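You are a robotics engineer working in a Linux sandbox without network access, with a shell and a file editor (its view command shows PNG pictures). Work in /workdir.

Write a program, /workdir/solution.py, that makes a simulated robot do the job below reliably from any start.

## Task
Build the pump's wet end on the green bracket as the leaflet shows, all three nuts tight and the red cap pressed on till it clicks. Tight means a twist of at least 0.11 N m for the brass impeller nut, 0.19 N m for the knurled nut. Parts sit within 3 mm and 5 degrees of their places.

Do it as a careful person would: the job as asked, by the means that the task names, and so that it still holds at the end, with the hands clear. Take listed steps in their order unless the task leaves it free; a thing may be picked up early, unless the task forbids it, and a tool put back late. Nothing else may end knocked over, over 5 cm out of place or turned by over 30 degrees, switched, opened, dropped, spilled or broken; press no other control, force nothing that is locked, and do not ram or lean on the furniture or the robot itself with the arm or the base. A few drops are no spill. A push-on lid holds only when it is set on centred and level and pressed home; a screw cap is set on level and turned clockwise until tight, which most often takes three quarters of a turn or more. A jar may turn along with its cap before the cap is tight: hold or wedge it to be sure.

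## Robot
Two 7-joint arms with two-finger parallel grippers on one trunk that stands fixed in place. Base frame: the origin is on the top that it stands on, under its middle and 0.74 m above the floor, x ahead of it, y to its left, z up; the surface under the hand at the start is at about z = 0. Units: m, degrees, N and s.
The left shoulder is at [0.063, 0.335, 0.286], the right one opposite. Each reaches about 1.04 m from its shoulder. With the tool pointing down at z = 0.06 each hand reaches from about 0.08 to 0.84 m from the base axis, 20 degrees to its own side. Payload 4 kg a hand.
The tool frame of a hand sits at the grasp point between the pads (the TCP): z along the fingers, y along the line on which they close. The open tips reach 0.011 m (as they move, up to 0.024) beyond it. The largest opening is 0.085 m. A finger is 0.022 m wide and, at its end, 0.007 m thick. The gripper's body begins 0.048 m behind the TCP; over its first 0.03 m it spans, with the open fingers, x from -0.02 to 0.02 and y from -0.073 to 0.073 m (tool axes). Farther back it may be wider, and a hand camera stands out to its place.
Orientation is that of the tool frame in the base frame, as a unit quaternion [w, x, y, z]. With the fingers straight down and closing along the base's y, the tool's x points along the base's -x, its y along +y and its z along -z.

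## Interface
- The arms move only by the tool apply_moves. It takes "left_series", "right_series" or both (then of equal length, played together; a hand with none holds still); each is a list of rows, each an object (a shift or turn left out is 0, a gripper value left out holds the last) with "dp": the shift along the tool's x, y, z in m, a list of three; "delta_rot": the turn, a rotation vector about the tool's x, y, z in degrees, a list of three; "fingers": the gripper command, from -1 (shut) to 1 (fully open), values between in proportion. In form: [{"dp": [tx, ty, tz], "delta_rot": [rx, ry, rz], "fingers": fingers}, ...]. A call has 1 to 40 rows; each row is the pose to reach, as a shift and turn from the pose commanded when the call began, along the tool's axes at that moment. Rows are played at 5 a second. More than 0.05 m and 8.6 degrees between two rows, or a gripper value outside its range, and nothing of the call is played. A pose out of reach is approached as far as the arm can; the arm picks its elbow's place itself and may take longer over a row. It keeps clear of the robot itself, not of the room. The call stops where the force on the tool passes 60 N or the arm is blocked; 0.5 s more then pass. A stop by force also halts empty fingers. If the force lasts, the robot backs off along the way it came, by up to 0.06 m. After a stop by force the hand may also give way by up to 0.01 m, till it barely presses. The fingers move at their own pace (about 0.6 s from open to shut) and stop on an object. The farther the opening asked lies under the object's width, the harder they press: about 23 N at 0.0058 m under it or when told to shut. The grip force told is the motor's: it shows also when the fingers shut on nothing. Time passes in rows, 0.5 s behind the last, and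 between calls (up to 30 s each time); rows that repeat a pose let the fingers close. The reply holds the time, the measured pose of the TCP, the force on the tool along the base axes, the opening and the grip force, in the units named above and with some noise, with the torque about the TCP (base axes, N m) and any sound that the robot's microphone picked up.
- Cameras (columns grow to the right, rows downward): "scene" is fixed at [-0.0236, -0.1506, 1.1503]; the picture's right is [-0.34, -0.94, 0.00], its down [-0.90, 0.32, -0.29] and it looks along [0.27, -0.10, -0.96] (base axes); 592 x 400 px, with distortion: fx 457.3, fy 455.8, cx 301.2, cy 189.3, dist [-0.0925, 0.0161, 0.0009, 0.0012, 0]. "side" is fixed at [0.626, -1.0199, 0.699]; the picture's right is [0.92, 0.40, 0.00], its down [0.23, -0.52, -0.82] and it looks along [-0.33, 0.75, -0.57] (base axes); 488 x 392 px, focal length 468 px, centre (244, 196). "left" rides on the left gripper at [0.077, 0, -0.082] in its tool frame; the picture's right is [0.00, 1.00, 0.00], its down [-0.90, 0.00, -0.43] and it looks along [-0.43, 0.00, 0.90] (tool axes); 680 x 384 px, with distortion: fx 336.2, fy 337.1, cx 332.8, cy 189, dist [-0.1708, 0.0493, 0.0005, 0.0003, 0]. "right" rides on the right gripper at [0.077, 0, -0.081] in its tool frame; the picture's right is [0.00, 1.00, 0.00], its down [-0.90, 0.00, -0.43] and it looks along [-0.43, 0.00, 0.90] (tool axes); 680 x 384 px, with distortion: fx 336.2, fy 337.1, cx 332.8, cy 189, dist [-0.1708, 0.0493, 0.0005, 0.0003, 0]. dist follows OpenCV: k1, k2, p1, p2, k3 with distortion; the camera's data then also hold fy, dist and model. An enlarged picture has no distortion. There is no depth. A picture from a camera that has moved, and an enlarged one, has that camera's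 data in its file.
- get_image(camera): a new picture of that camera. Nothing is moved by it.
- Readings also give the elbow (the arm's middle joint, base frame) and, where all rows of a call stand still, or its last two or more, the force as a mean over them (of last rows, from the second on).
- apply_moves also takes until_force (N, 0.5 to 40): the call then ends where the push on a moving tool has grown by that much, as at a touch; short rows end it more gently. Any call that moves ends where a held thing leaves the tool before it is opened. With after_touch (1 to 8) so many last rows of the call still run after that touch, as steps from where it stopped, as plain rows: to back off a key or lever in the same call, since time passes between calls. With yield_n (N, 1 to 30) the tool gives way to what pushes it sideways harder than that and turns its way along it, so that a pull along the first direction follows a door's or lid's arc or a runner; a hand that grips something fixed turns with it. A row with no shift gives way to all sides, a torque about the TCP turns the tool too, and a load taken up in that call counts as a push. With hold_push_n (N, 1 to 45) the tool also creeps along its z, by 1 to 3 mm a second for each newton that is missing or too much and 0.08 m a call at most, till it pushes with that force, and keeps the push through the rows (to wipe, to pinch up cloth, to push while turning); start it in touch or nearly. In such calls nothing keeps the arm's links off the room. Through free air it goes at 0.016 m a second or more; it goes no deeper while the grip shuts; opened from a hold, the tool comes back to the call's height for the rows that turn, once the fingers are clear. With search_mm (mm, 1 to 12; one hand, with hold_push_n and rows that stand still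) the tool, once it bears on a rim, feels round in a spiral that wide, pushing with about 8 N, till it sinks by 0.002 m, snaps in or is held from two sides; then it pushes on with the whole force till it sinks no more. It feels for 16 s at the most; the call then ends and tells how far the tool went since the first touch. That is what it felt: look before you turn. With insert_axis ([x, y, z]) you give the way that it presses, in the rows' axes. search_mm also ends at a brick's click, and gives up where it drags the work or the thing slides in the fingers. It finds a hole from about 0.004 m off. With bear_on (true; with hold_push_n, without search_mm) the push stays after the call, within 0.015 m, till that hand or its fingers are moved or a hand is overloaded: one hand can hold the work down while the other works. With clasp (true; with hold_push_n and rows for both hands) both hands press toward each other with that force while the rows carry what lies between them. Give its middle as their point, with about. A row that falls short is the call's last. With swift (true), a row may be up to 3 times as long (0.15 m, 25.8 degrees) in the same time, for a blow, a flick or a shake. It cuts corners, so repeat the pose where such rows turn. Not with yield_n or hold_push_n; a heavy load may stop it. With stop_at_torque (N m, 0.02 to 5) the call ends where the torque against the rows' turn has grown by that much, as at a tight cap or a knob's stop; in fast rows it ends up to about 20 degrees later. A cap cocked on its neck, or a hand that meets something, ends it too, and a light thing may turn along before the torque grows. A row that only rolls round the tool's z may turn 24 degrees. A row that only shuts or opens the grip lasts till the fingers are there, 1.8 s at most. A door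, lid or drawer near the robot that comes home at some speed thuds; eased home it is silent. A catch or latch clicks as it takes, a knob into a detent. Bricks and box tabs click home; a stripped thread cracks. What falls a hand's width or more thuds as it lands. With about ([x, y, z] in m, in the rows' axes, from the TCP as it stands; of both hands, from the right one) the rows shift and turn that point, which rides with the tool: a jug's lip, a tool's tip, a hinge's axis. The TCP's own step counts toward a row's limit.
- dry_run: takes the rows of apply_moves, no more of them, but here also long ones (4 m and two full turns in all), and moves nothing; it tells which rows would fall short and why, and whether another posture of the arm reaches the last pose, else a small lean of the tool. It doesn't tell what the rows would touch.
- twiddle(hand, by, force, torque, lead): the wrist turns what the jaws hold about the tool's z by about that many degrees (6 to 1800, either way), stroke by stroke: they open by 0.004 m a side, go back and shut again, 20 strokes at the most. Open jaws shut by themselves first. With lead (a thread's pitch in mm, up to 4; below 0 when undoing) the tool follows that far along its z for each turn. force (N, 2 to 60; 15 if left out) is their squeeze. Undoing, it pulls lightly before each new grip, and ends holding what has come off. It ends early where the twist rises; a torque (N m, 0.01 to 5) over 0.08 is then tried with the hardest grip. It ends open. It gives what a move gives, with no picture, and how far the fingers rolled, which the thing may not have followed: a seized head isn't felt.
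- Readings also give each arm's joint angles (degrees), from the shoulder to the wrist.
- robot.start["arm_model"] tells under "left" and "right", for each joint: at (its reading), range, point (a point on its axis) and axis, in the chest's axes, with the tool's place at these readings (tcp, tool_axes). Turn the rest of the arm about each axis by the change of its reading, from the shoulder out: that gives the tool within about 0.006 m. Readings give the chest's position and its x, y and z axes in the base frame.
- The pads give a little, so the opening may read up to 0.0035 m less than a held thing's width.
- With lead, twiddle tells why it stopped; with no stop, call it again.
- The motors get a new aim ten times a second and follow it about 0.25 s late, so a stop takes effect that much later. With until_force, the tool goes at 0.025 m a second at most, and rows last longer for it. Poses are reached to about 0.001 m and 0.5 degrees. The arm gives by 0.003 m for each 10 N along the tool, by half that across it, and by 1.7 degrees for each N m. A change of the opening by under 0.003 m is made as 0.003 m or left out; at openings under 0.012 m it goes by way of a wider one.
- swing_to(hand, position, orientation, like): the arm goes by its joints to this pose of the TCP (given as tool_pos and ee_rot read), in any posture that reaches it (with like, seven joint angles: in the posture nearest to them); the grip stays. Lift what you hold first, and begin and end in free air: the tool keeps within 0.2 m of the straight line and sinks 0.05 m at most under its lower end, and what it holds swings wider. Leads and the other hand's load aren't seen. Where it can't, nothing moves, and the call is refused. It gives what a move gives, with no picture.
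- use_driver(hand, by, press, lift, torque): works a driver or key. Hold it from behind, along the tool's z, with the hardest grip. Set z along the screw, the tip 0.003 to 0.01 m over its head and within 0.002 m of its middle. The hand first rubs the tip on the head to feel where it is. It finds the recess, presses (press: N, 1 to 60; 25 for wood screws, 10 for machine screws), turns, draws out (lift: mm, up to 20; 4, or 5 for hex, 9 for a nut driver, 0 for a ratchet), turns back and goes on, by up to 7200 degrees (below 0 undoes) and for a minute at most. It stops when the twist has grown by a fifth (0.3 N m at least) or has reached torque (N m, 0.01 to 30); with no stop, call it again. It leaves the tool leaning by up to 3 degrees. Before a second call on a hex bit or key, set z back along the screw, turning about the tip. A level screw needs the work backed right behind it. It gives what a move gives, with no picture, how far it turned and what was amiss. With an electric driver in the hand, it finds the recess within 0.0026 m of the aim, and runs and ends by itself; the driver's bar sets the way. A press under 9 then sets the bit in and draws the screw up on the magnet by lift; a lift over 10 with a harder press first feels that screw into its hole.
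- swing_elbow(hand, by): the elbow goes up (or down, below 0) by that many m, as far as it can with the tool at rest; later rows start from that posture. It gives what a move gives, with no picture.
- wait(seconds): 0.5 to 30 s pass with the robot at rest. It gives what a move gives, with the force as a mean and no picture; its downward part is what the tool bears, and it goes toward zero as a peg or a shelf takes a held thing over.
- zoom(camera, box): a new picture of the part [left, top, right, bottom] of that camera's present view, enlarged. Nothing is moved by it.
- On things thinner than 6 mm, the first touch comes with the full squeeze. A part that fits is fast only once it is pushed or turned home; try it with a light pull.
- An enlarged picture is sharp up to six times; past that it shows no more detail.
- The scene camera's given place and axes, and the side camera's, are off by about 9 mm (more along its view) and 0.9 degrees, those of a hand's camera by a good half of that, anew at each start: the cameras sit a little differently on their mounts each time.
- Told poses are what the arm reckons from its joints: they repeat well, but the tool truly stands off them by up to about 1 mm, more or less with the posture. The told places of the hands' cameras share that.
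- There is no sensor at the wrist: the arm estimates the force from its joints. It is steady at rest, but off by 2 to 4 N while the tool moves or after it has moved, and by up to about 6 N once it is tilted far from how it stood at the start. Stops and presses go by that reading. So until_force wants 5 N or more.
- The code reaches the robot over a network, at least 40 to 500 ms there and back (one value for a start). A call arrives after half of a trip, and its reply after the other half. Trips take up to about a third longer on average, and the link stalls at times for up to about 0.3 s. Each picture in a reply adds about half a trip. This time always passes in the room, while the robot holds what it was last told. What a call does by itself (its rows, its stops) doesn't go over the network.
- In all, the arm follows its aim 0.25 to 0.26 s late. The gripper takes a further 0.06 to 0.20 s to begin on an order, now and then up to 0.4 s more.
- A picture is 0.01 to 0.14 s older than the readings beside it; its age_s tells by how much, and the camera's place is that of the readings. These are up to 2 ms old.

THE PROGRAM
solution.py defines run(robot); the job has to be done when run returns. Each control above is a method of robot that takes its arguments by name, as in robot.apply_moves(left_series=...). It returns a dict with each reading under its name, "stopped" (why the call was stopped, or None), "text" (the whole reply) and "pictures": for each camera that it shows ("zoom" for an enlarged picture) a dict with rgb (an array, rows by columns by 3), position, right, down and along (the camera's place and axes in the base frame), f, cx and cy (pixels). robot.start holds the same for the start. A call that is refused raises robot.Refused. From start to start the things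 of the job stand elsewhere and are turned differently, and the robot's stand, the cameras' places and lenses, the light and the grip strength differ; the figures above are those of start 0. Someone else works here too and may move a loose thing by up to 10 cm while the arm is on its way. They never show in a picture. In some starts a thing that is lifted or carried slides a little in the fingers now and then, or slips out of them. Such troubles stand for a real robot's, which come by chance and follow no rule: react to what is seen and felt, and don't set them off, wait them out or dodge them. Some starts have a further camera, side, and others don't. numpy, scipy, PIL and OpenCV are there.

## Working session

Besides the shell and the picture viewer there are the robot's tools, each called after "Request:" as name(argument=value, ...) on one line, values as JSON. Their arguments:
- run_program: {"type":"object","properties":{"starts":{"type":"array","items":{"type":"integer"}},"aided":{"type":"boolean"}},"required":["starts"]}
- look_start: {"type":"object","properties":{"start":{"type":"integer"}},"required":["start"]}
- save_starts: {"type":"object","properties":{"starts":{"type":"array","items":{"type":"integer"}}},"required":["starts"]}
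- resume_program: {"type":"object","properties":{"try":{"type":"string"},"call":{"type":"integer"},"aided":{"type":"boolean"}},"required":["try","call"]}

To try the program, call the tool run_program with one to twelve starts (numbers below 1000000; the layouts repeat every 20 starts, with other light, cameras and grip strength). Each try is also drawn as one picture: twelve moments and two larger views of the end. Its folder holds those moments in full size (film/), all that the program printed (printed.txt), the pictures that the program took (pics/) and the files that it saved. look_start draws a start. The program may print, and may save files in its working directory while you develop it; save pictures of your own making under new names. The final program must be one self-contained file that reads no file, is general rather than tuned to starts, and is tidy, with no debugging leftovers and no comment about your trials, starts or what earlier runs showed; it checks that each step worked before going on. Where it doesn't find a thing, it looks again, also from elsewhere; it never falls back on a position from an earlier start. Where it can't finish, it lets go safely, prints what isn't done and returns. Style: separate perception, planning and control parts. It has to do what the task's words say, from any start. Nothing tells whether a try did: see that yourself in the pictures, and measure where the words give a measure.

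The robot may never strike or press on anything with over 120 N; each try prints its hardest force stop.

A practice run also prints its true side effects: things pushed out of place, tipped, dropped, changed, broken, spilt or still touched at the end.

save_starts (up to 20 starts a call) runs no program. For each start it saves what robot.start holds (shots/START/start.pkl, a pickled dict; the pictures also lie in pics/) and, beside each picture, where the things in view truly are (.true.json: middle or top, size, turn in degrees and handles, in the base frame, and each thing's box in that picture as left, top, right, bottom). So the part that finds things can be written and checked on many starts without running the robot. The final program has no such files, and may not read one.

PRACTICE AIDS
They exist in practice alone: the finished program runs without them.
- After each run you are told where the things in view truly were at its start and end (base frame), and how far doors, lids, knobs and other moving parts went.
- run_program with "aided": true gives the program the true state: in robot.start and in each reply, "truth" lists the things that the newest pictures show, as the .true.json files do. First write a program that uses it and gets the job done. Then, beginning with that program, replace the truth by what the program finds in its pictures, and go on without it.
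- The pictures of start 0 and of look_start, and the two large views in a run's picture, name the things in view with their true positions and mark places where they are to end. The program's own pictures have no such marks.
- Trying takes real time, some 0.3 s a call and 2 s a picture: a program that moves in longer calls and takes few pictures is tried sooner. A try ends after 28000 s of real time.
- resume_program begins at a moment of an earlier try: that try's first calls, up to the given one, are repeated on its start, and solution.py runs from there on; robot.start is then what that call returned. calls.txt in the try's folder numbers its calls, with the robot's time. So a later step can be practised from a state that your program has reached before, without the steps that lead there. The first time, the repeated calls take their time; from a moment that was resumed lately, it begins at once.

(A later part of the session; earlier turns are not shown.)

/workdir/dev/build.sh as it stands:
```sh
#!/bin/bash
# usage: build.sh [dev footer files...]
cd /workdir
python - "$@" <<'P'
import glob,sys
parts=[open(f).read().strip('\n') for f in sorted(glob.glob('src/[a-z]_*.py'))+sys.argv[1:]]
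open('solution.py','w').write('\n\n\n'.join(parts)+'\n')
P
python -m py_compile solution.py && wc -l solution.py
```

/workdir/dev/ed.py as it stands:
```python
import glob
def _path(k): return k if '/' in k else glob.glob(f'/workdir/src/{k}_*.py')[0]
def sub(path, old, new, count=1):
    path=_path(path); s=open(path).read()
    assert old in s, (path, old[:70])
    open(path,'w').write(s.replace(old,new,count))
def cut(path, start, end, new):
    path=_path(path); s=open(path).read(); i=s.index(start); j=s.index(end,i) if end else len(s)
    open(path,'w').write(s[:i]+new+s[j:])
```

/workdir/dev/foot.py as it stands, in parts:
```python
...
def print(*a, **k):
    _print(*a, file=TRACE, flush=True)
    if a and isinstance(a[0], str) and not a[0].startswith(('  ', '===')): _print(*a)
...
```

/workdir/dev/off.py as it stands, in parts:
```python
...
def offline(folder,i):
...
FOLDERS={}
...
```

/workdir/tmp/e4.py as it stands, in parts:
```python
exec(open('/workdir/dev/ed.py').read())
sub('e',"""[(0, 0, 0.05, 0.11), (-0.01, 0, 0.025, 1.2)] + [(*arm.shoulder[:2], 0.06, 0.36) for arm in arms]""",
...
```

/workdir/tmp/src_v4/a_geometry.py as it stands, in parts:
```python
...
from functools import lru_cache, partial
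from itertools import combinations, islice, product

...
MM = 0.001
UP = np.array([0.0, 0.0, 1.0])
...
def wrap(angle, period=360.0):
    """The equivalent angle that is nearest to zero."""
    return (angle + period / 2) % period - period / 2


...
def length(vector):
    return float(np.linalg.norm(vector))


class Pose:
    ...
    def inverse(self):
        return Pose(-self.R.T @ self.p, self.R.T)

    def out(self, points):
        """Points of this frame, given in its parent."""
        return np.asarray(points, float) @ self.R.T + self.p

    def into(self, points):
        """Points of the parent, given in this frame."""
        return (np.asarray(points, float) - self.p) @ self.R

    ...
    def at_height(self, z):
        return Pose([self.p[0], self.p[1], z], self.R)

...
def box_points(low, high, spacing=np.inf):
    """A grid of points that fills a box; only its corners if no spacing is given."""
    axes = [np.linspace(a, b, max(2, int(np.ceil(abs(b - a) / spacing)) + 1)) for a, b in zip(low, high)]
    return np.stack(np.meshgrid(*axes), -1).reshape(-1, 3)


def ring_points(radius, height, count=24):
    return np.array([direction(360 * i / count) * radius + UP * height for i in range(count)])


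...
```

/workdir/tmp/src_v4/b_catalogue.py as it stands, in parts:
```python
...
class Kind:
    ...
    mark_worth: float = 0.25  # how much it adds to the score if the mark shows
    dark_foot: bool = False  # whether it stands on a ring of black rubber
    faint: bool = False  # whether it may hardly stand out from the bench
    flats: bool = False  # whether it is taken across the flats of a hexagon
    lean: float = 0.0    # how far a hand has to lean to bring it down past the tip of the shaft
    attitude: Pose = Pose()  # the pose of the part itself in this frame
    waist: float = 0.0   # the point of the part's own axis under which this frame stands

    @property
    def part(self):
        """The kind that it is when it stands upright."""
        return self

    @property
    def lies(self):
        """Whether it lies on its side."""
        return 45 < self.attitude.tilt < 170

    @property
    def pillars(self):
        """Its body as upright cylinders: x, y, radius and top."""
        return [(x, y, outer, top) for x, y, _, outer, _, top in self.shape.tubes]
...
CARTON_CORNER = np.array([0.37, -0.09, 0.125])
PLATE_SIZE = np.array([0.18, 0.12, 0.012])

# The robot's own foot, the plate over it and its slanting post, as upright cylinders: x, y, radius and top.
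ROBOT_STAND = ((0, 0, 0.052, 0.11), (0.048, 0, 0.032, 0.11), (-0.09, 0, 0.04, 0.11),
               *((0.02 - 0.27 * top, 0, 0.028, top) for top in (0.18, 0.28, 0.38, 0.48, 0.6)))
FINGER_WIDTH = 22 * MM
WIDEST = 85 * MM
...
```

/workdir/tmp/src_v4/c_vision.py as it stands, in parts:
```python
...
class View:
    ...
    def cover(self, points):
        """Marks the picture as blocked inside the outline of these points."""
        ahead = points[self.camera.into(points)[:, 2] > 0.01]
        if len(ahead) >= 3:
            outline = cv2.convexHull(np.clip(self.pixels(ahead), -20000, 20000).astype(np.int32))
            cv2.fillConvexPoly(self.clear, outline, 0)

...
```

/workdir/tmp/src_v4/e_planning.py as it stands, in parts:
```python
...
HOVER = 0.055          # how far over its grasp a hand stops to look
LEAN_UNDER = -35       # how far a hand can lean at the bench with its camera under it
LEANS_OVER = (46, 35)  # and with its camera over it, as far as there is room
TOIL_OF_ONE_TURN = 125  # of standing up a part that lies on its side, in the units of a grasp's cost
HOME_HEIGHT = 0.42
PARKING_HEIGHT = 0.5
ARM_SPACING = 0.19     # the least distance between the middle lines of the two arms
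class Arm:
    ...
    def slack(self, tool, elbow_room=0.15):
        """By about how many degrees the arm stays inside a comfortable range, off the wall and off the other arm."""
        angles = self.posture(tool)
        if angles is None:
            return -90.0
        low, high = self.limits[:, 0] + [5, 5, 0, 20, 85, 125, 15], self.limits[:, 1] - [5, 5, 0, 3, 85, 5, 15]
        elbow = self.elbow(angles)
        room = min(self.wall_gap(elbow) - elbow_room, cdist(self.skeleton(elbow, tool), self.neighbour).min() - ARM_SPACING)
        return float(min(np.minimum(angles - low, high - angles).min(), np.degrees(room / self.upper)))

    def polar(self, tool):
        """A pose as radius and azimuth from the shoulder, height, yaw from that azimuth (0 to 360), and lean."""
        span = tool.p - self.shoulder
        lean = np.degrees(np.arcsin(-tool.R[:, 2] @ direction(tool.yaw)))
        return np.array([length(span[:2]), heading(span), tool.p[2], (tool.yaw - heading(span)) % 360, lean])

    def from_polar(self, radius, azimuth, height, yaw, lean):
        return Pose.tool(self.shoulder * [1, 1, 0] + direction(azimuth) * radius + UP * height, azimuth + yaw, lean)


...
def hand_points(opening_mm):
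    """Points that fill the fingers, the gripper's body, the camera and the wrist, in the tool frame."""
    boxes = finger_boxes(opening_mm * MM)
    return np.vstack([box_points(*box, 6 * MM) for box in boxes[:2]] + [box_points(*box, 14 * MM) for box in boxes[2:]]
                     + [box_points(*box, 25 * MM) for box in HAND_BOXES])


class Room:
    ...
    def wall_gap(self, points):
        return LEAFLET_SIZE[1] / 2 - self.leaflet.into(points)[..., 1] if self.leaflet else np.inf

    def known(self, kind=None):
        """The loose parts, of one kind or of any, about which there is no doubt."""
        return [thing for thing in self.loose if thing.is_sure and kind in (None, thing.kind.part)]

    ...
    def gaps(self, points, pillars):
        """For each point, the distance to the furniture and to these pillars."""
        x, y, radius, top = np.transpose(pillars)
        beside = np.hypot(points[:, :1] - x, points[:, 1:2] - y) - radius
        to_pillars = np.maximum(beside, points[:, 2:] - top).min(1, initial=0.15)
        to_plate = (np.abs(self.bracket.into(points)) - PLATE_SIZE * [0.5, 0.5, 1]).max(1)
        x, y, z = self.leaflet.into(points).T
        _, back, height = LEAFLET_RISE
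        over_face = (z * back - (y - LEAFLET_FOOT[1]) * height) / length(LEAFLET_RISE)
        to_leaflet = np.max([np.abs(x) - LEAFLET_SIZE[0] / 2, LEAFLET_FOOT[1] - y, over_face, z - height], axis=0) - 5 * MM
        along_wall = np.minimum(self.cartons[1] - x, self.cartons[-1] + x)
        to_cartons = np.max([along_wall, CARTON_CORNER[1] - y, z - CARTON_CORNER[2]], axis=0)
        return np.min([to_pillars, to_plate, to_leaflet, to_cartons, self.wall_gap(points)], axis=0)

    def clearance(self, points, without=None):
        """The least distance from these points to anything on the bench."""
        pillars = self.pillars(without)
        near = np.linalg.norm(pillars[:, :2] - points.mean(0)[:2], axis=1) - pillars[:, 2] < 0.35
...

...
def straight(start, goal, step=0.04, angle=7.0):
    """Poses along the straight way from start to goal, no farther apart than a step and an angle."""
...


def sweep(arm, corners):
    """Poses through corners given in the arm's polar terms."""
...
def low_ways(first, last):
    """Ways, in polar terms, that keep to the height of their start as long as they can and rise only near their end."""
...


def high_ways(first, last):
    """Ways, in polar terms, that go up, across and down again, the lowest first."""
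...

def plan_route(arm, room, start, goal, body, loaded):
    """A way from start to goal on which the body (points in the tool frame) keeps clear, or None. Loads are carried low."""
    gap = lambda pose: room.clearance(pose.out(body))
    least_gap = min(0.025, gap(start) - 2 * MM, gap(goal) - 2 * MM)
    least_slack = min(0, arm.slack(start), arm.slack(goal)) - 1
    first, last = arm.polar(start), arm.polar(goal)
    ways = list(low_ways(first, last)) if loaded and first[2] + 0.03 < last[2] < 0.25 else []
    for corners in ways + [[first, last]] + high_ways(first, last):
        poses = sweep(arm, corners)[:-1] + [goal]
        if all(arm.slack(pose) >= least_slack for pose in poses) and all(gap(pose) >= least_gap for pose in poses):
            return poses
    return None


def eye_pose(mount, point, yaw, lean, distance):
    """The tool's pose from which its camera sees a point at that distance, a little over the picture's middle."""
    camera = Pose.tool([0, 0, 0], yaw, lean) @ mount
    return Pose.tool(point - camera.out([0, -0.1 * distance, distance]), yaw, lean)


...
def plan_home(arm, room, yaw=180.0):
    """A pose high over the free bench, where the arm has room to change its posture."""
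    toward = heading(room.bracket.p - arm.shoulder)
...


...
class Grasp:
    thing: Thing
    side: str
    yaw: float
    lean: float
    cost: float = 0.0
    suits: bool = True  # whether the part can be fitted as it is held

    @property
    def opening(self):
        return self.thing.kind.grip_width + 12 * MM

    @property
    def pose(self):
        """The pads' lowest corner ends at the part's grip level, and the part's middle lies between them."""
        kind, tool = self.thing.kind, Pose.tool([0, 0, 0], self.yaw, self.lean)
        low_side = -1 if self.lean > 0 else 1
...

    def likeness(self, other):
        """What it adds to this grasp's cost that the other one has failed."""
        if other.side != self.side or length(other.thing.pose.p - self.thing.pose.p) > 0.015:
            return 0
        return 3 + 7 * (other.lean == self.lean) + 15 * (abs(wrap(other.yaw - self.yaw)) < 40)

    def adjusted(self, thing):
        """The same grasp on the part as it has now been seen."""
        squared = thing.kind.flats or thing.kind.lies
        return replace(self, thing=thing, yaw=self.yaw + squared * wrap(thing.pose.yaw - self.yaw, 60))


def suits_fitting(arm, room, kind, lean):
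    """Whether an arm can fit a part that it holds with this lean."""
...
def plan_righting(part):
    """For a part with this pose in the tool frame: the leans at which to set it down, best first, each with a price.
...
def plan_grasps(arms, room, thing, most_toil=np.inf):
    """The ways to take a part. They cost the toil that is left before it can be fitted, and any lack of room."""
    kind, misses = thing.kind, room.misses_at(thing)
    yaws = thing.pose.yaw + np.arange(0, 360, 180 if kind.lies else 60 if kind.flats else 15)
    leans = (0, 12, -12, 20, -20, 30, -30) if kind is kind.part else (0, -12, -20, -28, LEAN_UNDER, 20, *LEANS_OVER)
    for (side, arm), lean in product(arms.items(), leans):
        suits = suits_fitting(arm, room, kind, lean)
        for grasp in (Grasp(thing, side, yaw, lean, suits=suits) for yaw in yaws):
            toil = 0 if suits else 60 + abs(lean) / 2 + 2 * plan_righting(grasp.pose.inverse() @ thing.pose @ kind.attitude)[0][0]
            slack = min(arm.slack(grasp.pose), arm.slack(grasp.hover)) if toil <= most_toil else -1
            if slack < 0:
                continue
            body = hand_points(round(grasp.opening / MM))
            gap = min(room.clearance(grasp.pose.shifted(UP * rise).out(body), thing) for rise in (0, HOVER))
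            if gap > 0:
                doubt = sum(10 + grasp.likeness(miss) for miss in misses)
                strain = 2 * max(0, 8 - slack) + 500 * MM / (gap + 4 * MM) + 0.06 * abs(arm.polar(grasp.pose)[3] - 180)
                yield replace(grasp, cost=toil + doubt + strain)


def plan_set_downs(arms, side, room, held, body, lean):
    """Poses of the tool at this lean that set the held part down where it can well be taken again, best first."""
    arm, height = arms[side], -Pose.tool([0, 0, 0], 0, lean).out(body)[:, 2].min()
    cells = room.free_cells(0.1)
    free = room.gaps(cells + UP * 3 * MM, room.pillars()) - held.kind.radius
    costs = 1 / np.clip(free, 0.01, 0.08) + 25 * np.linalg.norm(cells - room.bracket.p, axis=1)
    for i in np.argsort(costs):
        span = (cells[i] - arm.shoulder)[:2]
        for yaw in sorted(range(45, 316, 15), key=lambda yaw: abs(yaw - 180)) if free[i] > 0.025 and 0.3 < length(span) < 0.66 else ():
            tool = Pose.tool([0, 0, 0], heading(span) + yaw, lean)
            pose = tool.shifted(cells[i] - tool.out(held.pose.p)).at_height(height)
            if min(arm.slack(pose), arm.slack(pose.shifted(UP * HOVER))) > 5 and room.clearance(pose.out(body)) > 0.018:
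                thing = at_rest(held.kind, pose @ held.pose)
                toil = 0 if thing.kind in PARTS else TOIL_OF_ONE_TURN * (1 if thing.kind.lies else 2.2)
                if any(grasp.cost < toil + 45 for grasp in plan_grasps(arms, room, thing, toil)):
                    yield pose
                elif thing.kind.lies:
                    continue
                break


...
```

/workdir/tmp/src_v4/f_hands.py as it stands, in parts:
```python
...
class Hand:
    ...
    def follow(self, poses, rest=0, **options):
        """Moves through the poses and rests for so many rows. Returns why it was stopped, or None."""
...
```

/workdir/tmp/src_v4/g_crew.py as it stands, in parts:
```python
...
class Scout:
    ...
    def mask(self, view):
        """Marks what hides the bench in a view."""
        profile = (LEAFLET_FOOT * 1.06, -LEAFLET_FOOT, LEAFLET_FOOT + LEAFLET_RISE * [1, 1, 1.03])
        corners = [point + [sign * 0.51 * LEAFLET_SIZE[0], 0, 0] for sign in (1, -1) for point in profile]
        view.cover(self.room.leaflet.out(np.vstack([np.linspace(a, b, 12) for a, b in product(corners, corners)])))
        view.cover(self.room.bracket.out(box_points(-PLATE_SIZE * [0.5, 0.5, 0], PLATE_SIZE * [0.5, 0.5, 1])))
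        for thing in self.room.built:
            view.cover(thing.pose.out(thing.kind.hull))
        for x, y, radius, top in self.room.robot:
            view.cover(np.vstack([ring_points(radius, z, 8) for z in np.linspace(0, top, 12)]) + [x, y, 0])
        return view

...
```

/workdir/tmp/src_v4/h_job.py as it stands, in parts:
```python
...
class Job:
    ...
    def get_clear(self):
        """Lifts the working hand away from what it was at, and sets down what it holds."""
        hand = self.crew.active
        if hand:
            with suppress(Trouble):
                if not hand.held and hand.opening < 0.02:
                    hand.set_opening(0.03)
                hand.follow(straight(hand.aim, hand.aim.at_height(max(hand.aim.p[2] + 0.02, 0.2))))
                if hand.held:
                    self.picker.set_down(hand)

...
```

View /workdir/tmp/a.png

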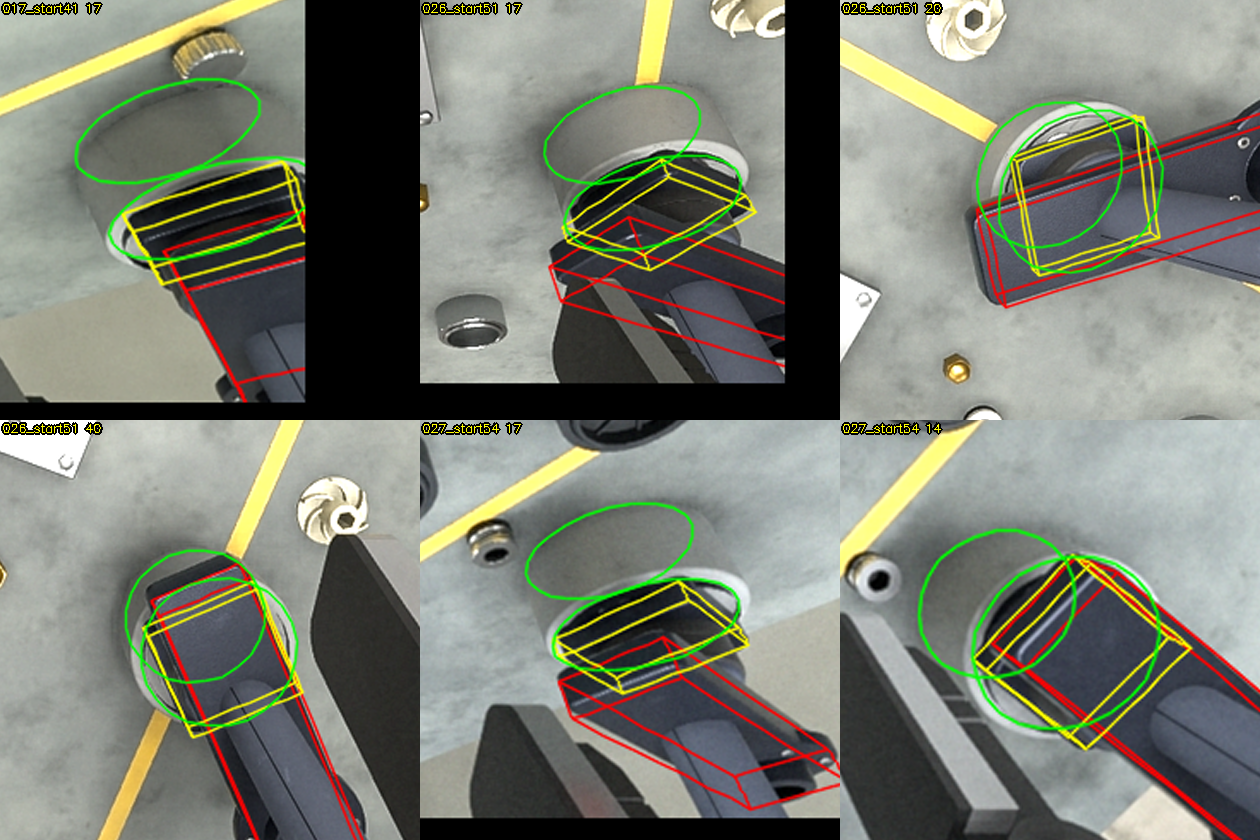

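```bash
cd /workdir && cat > tmp/e5.py <<'E'
exec(open('/workdir/dev/ed.py').read())
cut('b',"# The robot's own foot","FINGER_WIDTH =",'''# The robot's own foot, its flange and its slanting post, as upright cylinders (x, y, radius and top), and the plate over the foot.
ROBOT_STAND = ((0, 0, 0.048, 0.11), (-0.09, 0, 0.04, 0.11), *((0.02 - 0.27 * top, 0, 0.028, top) for top in (0.18, 0.28, 0.38, 0.48, 0.6)))
STAND_PLATE = np.array([[-0.09, -0.026, 0.092], [0.075, 0.026, 0.112]])
''')
sub('e','''        return np.min([to_pillars, to_plate, to_leaflet,''','''        to_stand = np.maximum(STAND_PLATE[0] - points, points - STAND_PLATE[1]).max(1)
        return np.min([to_pillars, to_stand, to_plate, to_leaflet,''')
sub('g','''        for thing in self.room.built:
            view.cover(thing.pose.out''','''        view.cover(box_points(*STAND_PLATE, 0.02))
        for thing in self.room.built:
            view.cover(thing.pose.out''')
sub('e',"room = min(self.wall_gap(elbow) - elbow_room,","room = min(3 * (self.wall_gap(elbow) - elbow_room),")
cut('e',"def plan_route(","def eye_pose(",'''def winding_ways(first, last, is_clear):
    """A way, in polar terms, found by growing two random trees toward each other; or none."""
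    random, stride, trees = np.random.default_rng(0), np.array([0.03, 4, 0.03, 9, 7]), ([[first]], [[last]])
    low = np.minimum(first, last).clip(None, [0.3, 180, 0.15, 180, 0]) - [0.15, 15, 0.03, 70, 25]
    high = np.maximum(first, last).clip([0.5, -180, 0.42, 180, 0]) + [0.12, 15, 0.08, 70, 25]

    def grow(tree, target):
        branch = min(tree, key=lambda branch: length((branch[-1] - target) / stride))
        steps = np.linspace(branch[-1], target, int(length((target - branch[-1]) / stride)) + 2)[1:]
        for corner in takewhile(is_clear, steps):
            branch = branch + [corner]
            tree.append(branch)
        return branch

    for i in range(400):
        branch = grow(trees[i % 2], random.uniform(low, high))
        other = grow(trees[1 - i % 2], branch[-1])
        if np.allclose(branch[-1], other[-1]):
            yield (branch + other[::-1])[::-1 if i % 2 else 1]
            return


def plan_route(arm, room, start, goal, body, loaded):
    """A way from start to goal on which the body (points in the tool frame) keeps clear, or None. Loads are carried low."""
    ends = [(end.p, room.clearance(end.out(body)) - 2 * MM) for end in (start, goal)]
    least_slack = min(0, arm.slack(start), arm.slack(goal)) - 1

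    def is_clear(pose):
        least_gap = min(0.025, *(gap + 0.12 * max(0, length(pose.p - end) - 0.03) for end, gap in ends))
        return arm.slack(pose) >= least_slack and room.clearance(pose.out(body)) >= least_gap

    first, last = arm.polar(start), arm.polar(goal)
    low = low_ways(first, last) if loaded and first[2] + 0.03 < last[2] < 0.25 else []
    winding = winding_ways(first, last, lambda corner: is_clear(arm.from_polar(*corner)))
    routes = (sweep(arm, corners)[:-1] + [goal] for corners in chain(low, [[first, last]], high_ways(first, last), winding))
    return next((poses for poses in routes if all(map(is_clear, poses[::4])) and all(map(is_clear, poses))), None)


''')
sub('a',"from itertools import combinations, islice, product","from itertools import chain, combinations, islice, product, takewhile")
sub('e','''    suits: bool = True  # whether the part can be fitted as it is held
''','''    suits: bool = True  # whether the part can be fitted as it is held
    skew: float = 0.0   # how far the fingers are turned from its flats
''')
sub('e',"wrap(thing.pose.yaw - self.yaw, 60))","wrap(thing.pose.yaw + self.skew - self.yaw, 60))")
cut('e',"    yaws = thing.pose.yaw + np.arange(0, 360, 180","def plan_set_downs(",'''    turns = range(0, 360, 180 if kind.lies else 20 if kind.flats else 15)
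    leans = (0, 12, -12, 20, -20, 30, -30, 40) if kind is kind.part else (0, -12, -20, -28, LEAN_UNDER, 20, *LEANS_OVER)
    for (side, arm), lean in product(arms.items(), leans):
        suits = suits_fitting(arm, room, kind, lean)
        for by in turns:
            skew = kind.flats * wrap(by, 60)
            grasp = Grasp(thing, side, thing.pose.yaw + by, lean, suits=suits and not skew, skew=skew)
            toil = 0 if grasp.suits else 60 + abs(lean) / 2 + abs(skew) + 2 * plan_righting(grasp.part_in_hand)[0][0]
            slack = min(arm.slack(grasp.pose), arm.slack(grasp.hover)) if toil <= most_toil else -np.inf
            if slack < LEAST_SLACK:
                continue
            points = grasp.pose.out(hand_points(round(grasp.opening / MM)))
            gap = min(room.clearance(points + UP * HOVER * share, thing) for share in (0, 0.5, 1))
            if gap > 0:
                doubt = sum(10 + grasp.likeness(miss) for miss in misses)
                strain = 2 * max(0, 8 - slack) + 20 * max(0, -slack) + 0.06 * abs(arm.polar(grasp.pose)[3] - 180)
                yield replace(grasp, cost=toil + doubt + strain + 500 * MM / (gap + 4 * MM))


''')
sub('e','''    def likeness(self, other):''','''    @property
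    def part_in_hand(self):
        """The pose of the part in the tool frame."""
        return self.pose.inverse() @ self.thing.pose @ self.thing.kind.attitude

    def likeness(self, other):''')
sub('e',"HOME_HEIGHT = 0.42\n","LEAST_SLACK = -4       # how far an arm may leave its comfortable range to reach a part\nHOME_HEIGHT = 0.42\n")
E
python tmp/e5.py && cat > tmp/o1.py <<'E'
exec(open('/workdir/dev/off.py').read()); import time
W=[0]; _w=winding_ways
def winding_ways(*a):
    W[0]+=1; yield from _w(*a)
for n in map(int,sys.argv[1:]):
  job=offline(FOLDERS[n],0); room=job.room; arms=job.crew.arms; ok=0
  for t in room.known():
    t0=time.time(); costs={g:g.cost for g in plan_grasps(arms,room,t)}; m=len(costs); t1=time.time(); r=None; W[0]=0; i=g=None
    for i in range(min(m,12)):
        g=min(costs,key=costs.get); costs={o:c+o.likeness(g) for o,c in costs.items() if o is not g}
        arm=arms[g.side]; r=plan_route(arm,room,plan_home(arm,room),g.hover,hand_points(85),None)
        if r: break
    if r and not W[0] and g.cost<45: ok+=1; continue
    print(n,t.kind.name,(t.pose.p[:2]*1e3).round(),m,*((f'try {i} wind {W[0]}',g.side,g.lean,g.skew,round(wrap(g.yaw)),'cost',round(g.cost),'rows',r and len(r),round(t1-t0,1),round(time.time()-t1,1)) if m else ()),flush=True)
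  print(n,'plain',ok)
E
(python tmp/o1.py 1 11 14 10 17 > tmp/oa.txt &  python tmp/o1.py 0 2 3 4 5 > tmp/ob.txt; wait); cat tmp/oa.txt tmp/ob.txt
```

```text
1 impeller [207. 432.] 29 try 0 wind 0 left -30 0.0 -104 cost 86 rows 18 0.1 0.0
1 diffuser ring [227. 329.] 69 try 0 wind 0 left -30 0.0 -165 cost 90 rows 12 0.3 0.0
1 brass nut [ 104. -223.] 16 try 0 wind 0 right -30 0.0 -106 cost 103 rows 11 0.1 0.0
1 impeller [525. 420.] 2 try 0 wind 0 left 30 20.0 -107 cost 175 rows 25 0.3 0.1
1 knurled nut [ 80. -24.] 19 try 0 wind 0 left -30 0.0 140 cost 122 rows 12 0.8 0.0
1 plain 8
11 ceramic seal ring [ 77. 156.] 95 try 0 wind 0 right 0 0.0 120 cost 89 rows 18 0.5 0.1
11 seal chamber [-65. 232.] 81 try 0 wind 1 left -20 -0.0 30 cost 14 rows 40 0.3 1.2
11 impeller [  31. -106.] 29 try 0 wind 0 left 0 0.0 138 cost 64 rows 11 0.5 0.0
11 impeller [340.  21.] 190 try 0 wind 0 left 0 0.0 68 cost 50 rows 9 0.7 0.0
11 brass nut [ 85. 106.] 81 try 0 wind 0 right 0 0.0 131 cost 53 rows 17 0.5 0.1
11 spring seal [172. 231.] 40 try 0 wind 0 left -30 -0.0 150 cost 91 rows 11 0.2 0.0
11 plain 7
14 impeller [199. 229.] 80 try 0 wind 0 right 0 0.0 -116 cost 83 rows 11 0.3 0.0
14 spring seal [79. 30.] 18 try 0 wind 0 right -30 -0.0 -135 cost 117 rows 10 0.7 0.0
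14 impeller [226. 402.] 40 try 0 wind 0 left -30 0.0 -123 cost 82 rows 17 0.2 0.0
14 seal chamber [ 23. 179.] 64 try 0 wind 1 right -20 0.0 15 cost 27 rows 48 0.3 0.9
14 plain 9
10 inlet cover [765. 118.] 62 try 0 wind 0 left -12 0.0 36 cost 86 rows 15 0.2 0.0
10 spring seal [57. 67.] 14 try 0 wind 0 right -12 0.0 -120 cost 116 rows 18 0.6 0.1
10 brass nut [739. -75.] 79 try 0 wind 0 right 12 0.0 -176 cost 87 rows 15 0.3 0.0
10 plain 10
17 inlet cover [ -73. -150.] 136 try 0 wind 1 left 0 0.0 -31 cost 30 rows 46 0.5 0.7
17 seal chamber [487. 406.] 162 try 0 wind 0 left 0 0.0 -165 cost 64 rows 15 0.4 0.0
17 brass nut [323. 172.] 45 try 0 wind 0 right 0 0.0 -97 cost 47 rows 10 0.5 0.0
17 knurled nut [ 155. -271.] 12 try 0 wind 0 right -30 -0.0 -133 cost 115 rows 12 0.2 0.0
17 plain 9
0 diffuser ring [ 276. -427.] 96 try 0 wind 0 right -12 -0.0 150 cost 70 rows 14 0.3 0.0
0 plain 12
2 impeller [93. 86.] 64 try 0 wind 0 right 0 0.0 -92 cost 48 rows 10 0.5 0.0
2 impeller [235. 448.] 43 try 0 wind 0 left -20 0.0 -108 cost 77 rows 19 0.2 0.0
2 plain 11
3 diffuser ring [145. 237.] 32 try 0 wind 0 left -30 0.0 120 cost 106 rows 11 0.2 0.0
3 inlet cover [ 215. -351.] 46 try 0 wind 0 right -30 -0.0 171 cost 81 rows 15 0.2 0.0
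3 knurled nut [ 138. -213.] 52 try 0 wind 0 right -30 -0.0 -128 cost 91 rows 11 0.3 0.0
3 plain 10
4 red cap [201. 297.] 38 try 0 wind 0 left -30 0.0 -165 cost 106 rows 16 0.2 0.2
4 impeller [199. 385.] 26 try 0 wind 0 left -30 0.0 -160 cost 96 rows 13 0.1 0.0
4 plain 11
5 spring seal [94. 46.] 37 try 0 wind 0 right -20 -0.0 -135 cost 107 rows 10 0.7 0.0
5 impeller [137. 170.] 89 try 0 wind 0 right 0 0.0 -151 cost 65 rows 10 0.3 0.0
5 impeller [104. -22.] 31 try 0 wind 0 left 0 0.0 156 cost 113 rows 9 0.6 0.0
5 diffuser ring [  88. -438.] 7 try 0 wind 0 right -30 -0.0 105 cost 98 rows 26 0.1 0.1
5 inlet cover [ 235. -326.] 85 try 0 wind 0 left 0 0.0 141 cost 76 rows 12 0.3 0.0
5 knurled nut [ 123. -199.] 58 try 0 wind 0 right -30 0.0 -165 cost 103 rows 11 0.3 0.0
5 knurled nut [  73. -221.] 18 try 0 wind 0 right -30 0.0 -108 cost 118 rows 12 0.2 0.0
5 plain 6
```

```bash
cd /workdir && cat > tmp/e6.py <<'E'
exec(open('/workdir/dev/ed.py').read())
sub('a','''def ring_points(''','''def box_gaps(points, low, high):
    """About how far each point is outside a box."""
    return np.maximum(low - points, points - high).max(1)


def ring_points(''')
sub('e',"to_stand = np.maximum(STAND_PLATE[0] - points, points - STAND_PLATE[1]).max(1)\n        return np.min([to_pillars, to_stand, to_plate,","return np.min([to_pillars, box_gaps(points, *STAND_PLATE), to_plate,")
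sub('e',"to_plate = (np.abs(self.bracket.into(points)) - PLATE_SIZE * [0.5, 0.5, 1]).max(1)","to_plate = box_gaps(self.bracket.into(points), *PLATE)")
sub('b',"PLATE_SIZE = np.array([0.18, 0.12, 0.012])","PLATE = np.array([[-0.09, -0.06, -0.012], [0.09, 0.06, 0.012]])  # the bracket's, in its frame")
sub('g',"box_points(-PLATE_SIZE * [0.5, 0.5, 0], PLATE_SIZE * [0.5, 0.5, 1])","box_points(PLATE[0] * [1, 1, 0], PLATE[1])")
sub('h',"                hand.follow(straight(hand.aim, hand.aim.at_height(max(hand.aim.p[2] + 0.02, 0.2))))\n",
"""                way = straight(hand.aim, hand.aim.at_height(max(hand.aim.p[2] + 0.02, 0.2)), 0.025)
                hand.follow([hand.aim, *takewhile(lambda pose: box_gaps(pose.out(hand.body), *STAND_PLATE).min() > 0, way)])
""")
E
python tmp/e6.py; grep -n PLATE_SIZE src/*.py dev/*.py; (python tmp/o1.py 6 7 8 9 12 > tmp/oa.txt &  python tmp/o1.py 13 15 16 18 19 > tmp/ob.txt; wait); cat tmp/oa.txt tmp/ob.txt | grep -v 'try 0 wind 0.*cost [4-9][0-9] ' ; dev/build.sh dev/dbg.py dev/foot.py
```

```text
6 impeller [ 51. -90.] 22 try 0 wind 0 left 0 0.0 92 cost 102 rows 11 0.4 0.0
6 plain 11
7 plain 11
8 plain 10
9 diffuser ring [ 56. 175.] 56 try 0 wind 0 left -30 0.0 135 cost 101 rows 14 0.3 0.0
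9 plain 12
12 plain 9
13 knurled nut [ 131. -218.] 39 try 0 wind 0 right -30 0.0 -117 cost 106 rows 12 0.2 0.0
13 plain 8
15 plain 13
16 spring seal [194. 349.] 34 try 0 wind 0 left -30 -0.0 165 cost 107 rows 14 0.2 0.0
16 plain 11
18 plain 12
19 plain 12
2374 solution.py
```

Request:
run_program(starts=[61,71,65,66,63,62], aided=true)

```text
start 61: the program ran to its end; ended at 1276 s after 578 calls; force stops 0; side effects: none; picture: runs/028_start61/film.png
truly, at the start (base frame, m): ceramic seal ring middle [0.388, 0.13, 0.005], turned 77.0 degrees; spring seal middle [0.299, 0.338, 0.008], turned -164.0 degrees; steel seal chamber middle [0.385, 0.265, 0.014], turned -35.0 degrees; impeller middle [0.206, 0.432, 0.011], turned 46.0 degrees; impeller middle [0.524, 0.42, 0.011], turned -97.0 degrees; impeller middle [0.368, 0.441, 0.011], turned -162.0 degrees; diffuser ring middle [0.227, 0.329, 0.013], turned -168.0 degrees; diffuser ring middle [0.402, 0.035, 0.013], turned -151.0 degrees; inlet cover middle [0.259, -0.124, 0.027], turned 88.0 degrees; brass impeller nut middle [0.103, -0.223, 0.008], turned 164.0 degrees; knurled nut middle [0.079, -0.024, 0.009], turned 140.0 degrees; knurled nut middle [0.308, -0.236, 0.009], turned 106.0 degrees; red dust cap middle [0.405, -0.125, 0.008], turned 60.0 degrees; leaflet middle [0.568, 0.096, 0.133], turned -93.0 degrees; diffuser carton middle [0.59, 0.68, 0.06], turned -86.0 degrees
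truly, at the end (base frame, m): ceramic seal ring middle [0.271, 0.15, 0.038], turned 34.0 degrees; spring seal middle [0.27, 0.15, 0.051], turned -96.0 degrees; steel seal chamber middle [0.27, 0.15, 0.048], turned 99.0 degrees; impeller middle [0.27, 0.15, 0.114], turned -31.0 degrees; impeller middle [0.27, 0.15, 0.07], turned 150.0 degrees; diffuser ring middle [0.27, 0.15, 0.092], turned 97.0 degrees; diffuser ring middle [0.27, 0.15, 0.071], turned -66.0 degrees; inlet cover middle [0.27, 0.151, 0.129], turned 90.0 degrees; brass impeller nut middle [0.27, 0.15, 0.134], turned -55.0 degrees; knurled nut middle [0.27, 0.202, 0.126], turned 94.0 degrees; knurled nut middle [0.27, 0.098, 0.127], turned -60.0 degrees; red dust cap middle [0.27, 0.151, 0.152], turned -156.0 degrees; leaflet middle [0.568, 0.096, 0.133], turned -93.0 degrees
The wet end is built.
real 876 cpu 44

start 71: the program ran to its end; ended at 1653 s after 619 calls; force stops 0; side effects: none; picture: runs/028_start71/film.png
truly, at the start (base frame, m): ceramic seal ring middle [0.077, 0.157, 0.005], turned 49.0 degrees; spring seal middle [0.172, 0.232, 0.008], turned 122.0 degrees; steel seal chamber middle [-0.065, 0.231, 0.014], turned 109.0 degrees; impeller middle [0.341, 0.022, 0.011], turned 159.0 degrees; impeller middle [0.315, 0.108, 0.011], turned -57.0 degrees; impeller middle [0.033, -0.107, 0.011], turned -72.0 degrees; diffuser ring middle [0.176, -0.09, 0.013], turned -151.0 degrees; diffuser ring middle [0.372, -0.386, 0.013], turned -152.0 degrees; inlet cover middle [0.414, -0.144, 0.027], turned -66.0 degrees; brass impeller nut middle [0.085, 0.107, 0.008], turned 101.0 degrees; knurled nut middle [0.287, -0.252, 0.009], turned -106.0 degrees; knurled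 nut middle [0.574, -0.069, 0.009], turned 130.0 degrees; red dust cap middle [0.57, -0.318, 0.008], turned 59.0 degrees; leaflet middle [0.462, 0.216, 0.133], turned -47.0 degrees
truly, at the end (base frame, m): ceramic seal ring middle [0.226, 0.014, 0.038], turned -135.0 degrees; spring seal middle [0.226, 0.014, 0.051], turned 106.0 degrees; steel seal chamber middle [0.226, 0.014, 0.048], turned 30.0 degrees; impeller middle [0.226, 0.014, 0.092], turned 134.0 degrees; impeller middle [0.226, 0.014, 0.07], turned -165.0 degrees; impeller middle [0.226, 0.015, 0.114], turned -104.0 degrees; diffuser ring middle [0.226, 0.014, 0.093], turned 124.0 degrees; diffuser ring middle [0.226, 0.014, 0.071], turned -26.0 degrees; inlet cover middle [0.226, 0.014, 0.129], turned -45.0 degrees; brass impeller nut middle [0.226, 0.014, 0.134], turned -170.0 degrees; knurled nut middle [0.263, -0.023, 0.127], turned 164.0 degrees; knurled nut middle [0.189, 0.051, 0.126], turned 66.0 degrees; red dust cap middle [0.226, 0.014, 0.152], turned 124.0 degrees; leaflet middle [0.462, 0.216, 0.133], turned -47.0 degrees
Trouble with the seal chamber: the seal chamber left the fingers.
Trouble with the seal chamber: stopped in row 16 (left hand): the arm was blocked (upper arm on something outside); the commanded pose is now the measured one.
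Trouble with the seal chamber: it is no longer as it was.
Trouble with the seal chamber: it is no longer as it was.
Trouble with the diffuser ring: it is no longer as it was.
Trouble with the brass nut: the brass nut left the fingers.
The wet end is built.
real 1090 cpu 88

start 65: the program ran to its end; ended at 1484 s after 653 calls; force stops 0; side effects: none; picture: runs/028_start65/film.png
truly, at the start (base frame, m): ceramic seal ring middle [0.099, 0.09, 0.005], turned 103.0 degrees; spring seal middle [0.094, 0.043, 0.008], turned -107.0 degrees; steel seal chamber middle [0.383, 0.271, 0.014], turned 41.0 degrees; impeller middle [0.104, -0.024, 0.011], turned -173.0 degrees; impeller middle [0.243, 0.145, 0.011], turned -22.0 degrees; impeller middle [0.137, 0.168, 0.011], turned 60.0 degrees; diffuser ring middle [0.374, -0.155, 0.013], turned 19.0 degrees; diffuser ring middle [0.091, -0.442, 0.013], turned -130.0 degrees; inlet cover middle [0.238, -0.328, 0.027], turned -54.0 degrees; brass impeller nut middle [0.31, 0.11, 0.008], turned -50.0 degrees; knurled nut middle [0.125, -0.199, 0.009], turned -74.0 degrees; knurled nut middle [0.074, -0.222, 0.009], turned 29.0 degrees; red dust cap middle [0.34, 0.018, 0.008], turned 138.0 degrees; leaflet middle [0.532, -0.03, 0.133], turned -89.0 degrees; diffuser carton middle [0.54, 0.53, 0.06], turned -86.0 degrees
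truly, at the end (base frame, m): ceramic seal ring middle [0.22, 0.0, 0.038], turned 103.0 degrees; spring seal middle [0.22, 0.0, 0.051], turned -133.0 degrees; steel seal chamber middle [0.22, 0.0, 0.048], turned -79.0 degrees; impeller middle [0.22, 0.0, 0.092], turned -94.0 degrees; impeller middle [0.22, 0.0, 0.07], turned -34.0 degrees; impeller middle [0.22, 0.0, 0.114], turned 146.0 degrees; diffuser ring middle [0.22, 0.0, 0.071], turned -82.0 degrees; diffuser ring middle [0.22, 0.0, 0.092], turned 22.0 degrees; inlet cover middle [0.22, 0.0, 0.129], turned -91.0 degrees; brass impeller nut middle [0.22, 0.0, 0.133], turned 17.0 degrees; knurled nut middle [0.22, -0.052, 0.127], turned 54.0 degrees; knurled nut middle [0.22, 0.052, 0.126], turned -10.0 degrees; red dust cap middle [0.22, 0.0, 0.152], turned 153.0 degrees
Trouble with the impeller: it is no longer as it was.
Trouble with the diffuser ring: the diffuser ring left the fingers.
Trouble with the diffuser ring: it is no longer as it was.
Trouble with the impeller: none is to be seen within reach.
Trouble with the knurled nut: the knurled nut left the fingers.
Trouble with the knurled nut: the knurled nut left the fingers.
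The wet end is built.
real 998 cpu 84

start 66: the program ran to its end; ended at 1213 s after 486 calls; force stops 0; side effects: none; picture: runs/028_start66/film.png
truly, at the start (base frame, m): ceramic seal ring middle [0.27, 0.202, 0.005], turned 166.0 degrees; spring seal middle [0.166, 0.151, 0.008], turned -1.0 degrees; steel seal chamber middle [0.212, 0.093, 0.014], turned -43.0 degrees; impeller middle [0.23, -0.026, 0.011], turned -64.0 degrees; impeller middle [0.052, -0.09, 0.011], turned 121.0 degrees; impeller middle [0.304, 0.007, 0.011], turned 142.0 degrees; diffuser ring middle [0.204, -0.186, 0.013], turned 86.0 degrees; diffuser ring middle [0.469, -0.054, 0.013], turned 78.0 degrees; inlet cover middle [0.692, -0.293, 0.027], turned -19.0 degrees; brass impeller nut middle [0.566, -0.308, 0.008], turned 133.0 degrees; knurled nut middle [0.536, -0.127, 0.009], turned 20.0 degrees; knurled nut middle [0.541, -0.42, 0.009], turned 62.0 degrees; red dust cap middle [0.483, -0.253, 0.008], turned 164.0 degrees; leaflet middle [0.579, 0.084, 0.133], turned -45.0 degrees
truly, at the end (base frame, m): ceramic seal ring middle [0.367, -0.127, 0.038], turned -126.0 degrees; spring seal middle [0.368, -0.127, 0.051], turned 11.0 degrees; steel seal chamber middle [0.367, -0.128, 0.048], turned 50.0 degrees; impeller middle [0.368, -0.127, 0.07], turned -106.0 degrees; impeller middle [0.368, -0.127, 0.114], turned 134.0 degrees; impeller middle [0.368, -0.127, 0.092], turned 14.0 degrees; diffuser ring middle [0.367, -0.127, 0.092], turned 91.0 degrees; diffuser ring middle [0.367, -0.127, 0.071], turned 44.0 degrees; inlet cover middle [0.367, -0.127, 0.129], turned 135.0 degrees; brass impeller nut middle [0.368, -0.127, 0.134], turned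 -139.0 degrees; knurled nut middle [0.331, -0.09, 0.126], turned 35.0 degrees; knurled nut middle [0.405, -0.164, 0.127], turned -77.0 degrees; red dust cap middle [0.367, -0.127, 0.152], turned -116.0 degrees; leaflet middle [0.579, 0.084, 0.133], turned -45.0 degrees
Trouble with the brass nut: it lies askew in the fingers.
The wet end is built.
real 839 cpu 37

start 63: the program ran to its end; ended at 2279 s after 843 calls; force stops 0; side effects: none; picture: runs/028_start63/film.png
truly, at the start (base frame, m): ceramic seal ring middle [0.456, 0.335, 0.005], turned 121.0 degrees; spring seal middle [0.498, 0.442, 0.008], turned -59.0 degrees; steel seal chamber middle [0.248, 0.34, 0.014], turned 121.0 degrees; impeller middle [0.372, 0.327, 0.011], turned -154.0 degrees; impeller middle [0.182, -0.021, 0.011], turned 35.0 degrees; impeller middle [0.453, 0.204, 0.011], turned 61.0 degrees; diffuser ring middle [0.147, 0.238, 0.013], turned -54.0 degrees; diffuser ring middle [0.31, -0.176, 0.013], turned 176.0 degrees; inlet cover middle [0.217, -0.349, 0.027], turned -174.0 degrees; brass impeller nut middle [0.247, -0.076, 0.008], turned -58.0 degrees; knurled nut middle [0.139, -0.213, 0.009], turned -172.0 degrees; knurled nut middle [0.507, -0.121, 0.009], turned 35.0 degrees; red dust cap middle [0.206, 0.152, 0.008], turned 171.0 degrees; leaflet middle [0.62, 0.151, 0.133], turned -90.0 degrees
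truly, at the end (base frame, m): ceramic seal ring middle [0.32, 0.1, 0.038], turned -153.0 degrees; spring seal middle [0.32, 0.1, 0.051], turned -50.0 degrees; steel seal chamber middle [0.32, 0.099, 0.048], turned 92.0 degrees; impeller middle [0.32, 0.1, 0.07], turned 146.0 degrees; impeller middle [0.32, 0.1, 0.114], turned 30.0 degrees; impeller middle [0.32, 0.1, 0.092], turned 90.0 degrees; diffuser ring middle [0.32, 0.1, 0.093], turned -68.0 degrees; diffuser ring middle [0.32, 0.099, 0.071], turned -173.0 degrees; inlet cover middle [0.32, 0.101, 0.129], turned -90.0 degrees; brass impeller nut middle [0.32, 0.1, 0.134], turned 86.0 degrees; knurled nut middle [0.32, 0.152, 0.126], turned -7.0 degrees; knurled nut middle [0.32, 0.048, 0.128], turned -13.0 degrees; red dust cap middle [0.206, 0.152, 0.008], turned 171.0 degrees
Trouble with the impeller: the impeller left the fingers.
Trouble with the diffuser ring: the diffuser ring left the fingers.
Trouble with the diffuser ring: it is no longer as it was.
Trouble with the diffuser ring: it is no longer as it was.
Trouble with the diffuser ring: it is no longer as it was.
Trouble with the knurled nuts: it is not on its thread.
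Trouble with the knurled nuts: it is not on its thread.
Trouble with the knurled nuts: it is not on its thread.
Trouble with the knurled nuts: it is not on its thread.
Trouble with the knurled nuts: it is not on its thread.
Trouble with the knurled nuts: it is not on its thread.
Trouble with the knurled nuts: it is not on its thread.
Trouble with the knurled nuts: it is not on its thread.
Trouble with the knurled nuts: it is not on its thread.
Trouble with the knurled nuts: it is not on its thread.
Trouble with the knurled nuts: it is not on its thread.
Trouble with the knurled nuts: it is not on its thread.
Trouble with the knurled nuts: it is not on its thread.
Trouble with the knurled nuts: it is not on its thread.
Trouble with the knurled nuts: it is not on its thread.
Trouble with the knurled nuts: it is not on its thread.
Trouble with the knurled nuts: it is not on its thread.
Trouble with the knurled nuts: it is not on its thread.
Trouble with the knurled nuts: it is not on its thread.
Trouble with the knurled nuts: it is not on its thread.
Stopping: the knurled nuts could not be managed.
Not done: knurled nut, red cap.
real 1591 cpu 72

start 62: the program ran to its end; ended at 1083 s after 456 calls; force stops 0; side effects: none; picture: runs/028_start62/film.png
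truly, at the start (base frame, m): ceramic seal ring middle [0.25, 0.269, 0.005], turned 149.0 degrees; spring seal middle [0.275, 0.184, 0.008], turned -57.0 degrees; steel seal chamber middle [0.163, 0.213, 0.014], turned 46.0 degrees; impeller middle [0.392, 0.12, 0.011], turned -76.0 degrees; impeller middle [0.092, 0.087, 0.011], turned -62.0 degrees; impeller middle [0.235, 0.448, 0.011], turned 100.0 degrees; diffuser ring middle [0.134, -0.138, 0.013], turned -46.0 degrees; diffuser ring middle [0.247, -0.279, 0.013], turned 88.0 degrees; inlet cover middle [0.376, -0.258, 0.027], turned -32.0 degrees; brass impeller nut middle [0.191, -0.064, 0.008], turned 176.0 degrees; knurled nut middle [0.343, -0.061, 0.009], turned -71.0 degrees; knurled nut middle [0.369, -0.38, 0.009], turned -41.0 degrees; red dust cap middle [0.252, -0.148, 0.008], turned 70.0 degrees; leaflet middle [0.574, -0.03, 0.133], turned -88.0 degrees
truly, at the end (base frame, m): ceramic seal ring middle [0.27, 0.05, 0.038], turned 165.0 degrees; spring seal middle [0.27, 0.05, 0.051], turned -61.0 degrees; steel seal chamber middle [0.27, 0.049, 0.048], turned 47.0 degrees; impeller middle [0.27, 0.05, 0.07], turned -92.0 degrees; impeller middle [0.27, 0.05, 0.092], turned -93.0 degrees; impeller middle [0.27, 0.05, 0.114], turned -33.0 degrees; diffuser ring middle [0.27, 0.049, 0.07], turned -96.0 degrees; diffuser ring middle [0.27, 0.049, 0.092], turned 23.0 degrees; inlet cover middle [0.269, 0.049, 0.129], turned -90.0 degrees; brass impeller nut middle [0.27, 0.05, 0.133], turned -90.0 degrees; knurled nut middle [0.27, -0.002, 0.127], turned -159.0 degrees; knurled nut middle [0.27, 0.102, 0.128], turned -74.0 degrees; red dust cap middle [0.252, -0.148, 0.008], turned 70.0 degrees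; leaflet middle [0.574, -0.03, 0.133], turned -88.0 degrees
Trouble with the knurled nuts: the arm fell short.
Trouble with the knurled nuts: the arm fell short.
Trouble with the knurled nuts: the arm fell short.
Trouble with the knurled nuts: the arm fell short.
Trouble with the knurled nuts: the arm fell short.
Trouble with the knurled nuts: the arm fell short.
Trouble with the knurled nuts: the arm fell short.
Trouble with the knurled nuts: the arm fell short.
Trouble with the knurled nuts: the arm fell short.
Trouble with the knurled nuts: the arm fell short.
Trouble with the knurled nuts: the arm fell short.
Trouble with the knurled nuts: the arm fell short.
Trouble with the knurled nuts: the arm fell short.
Trouble with the knurled nuts: the arm fell short.
Trouble with the knurled nuts: the arm fell short.
Trouble with the knurled nuts: the arm fell short.
Trouble with the knurled nuts: the arm fell short.
Trouble with the knurled nuts: the arm fell short.
Trouble with the knurled nuts: the arm fell short.
Trouble with the knurled nuts: the arm fell short.
Stopping: the knurled nuts could not be managed.
Not done: knurled nut, red cap.
real 657 cpu 34
```

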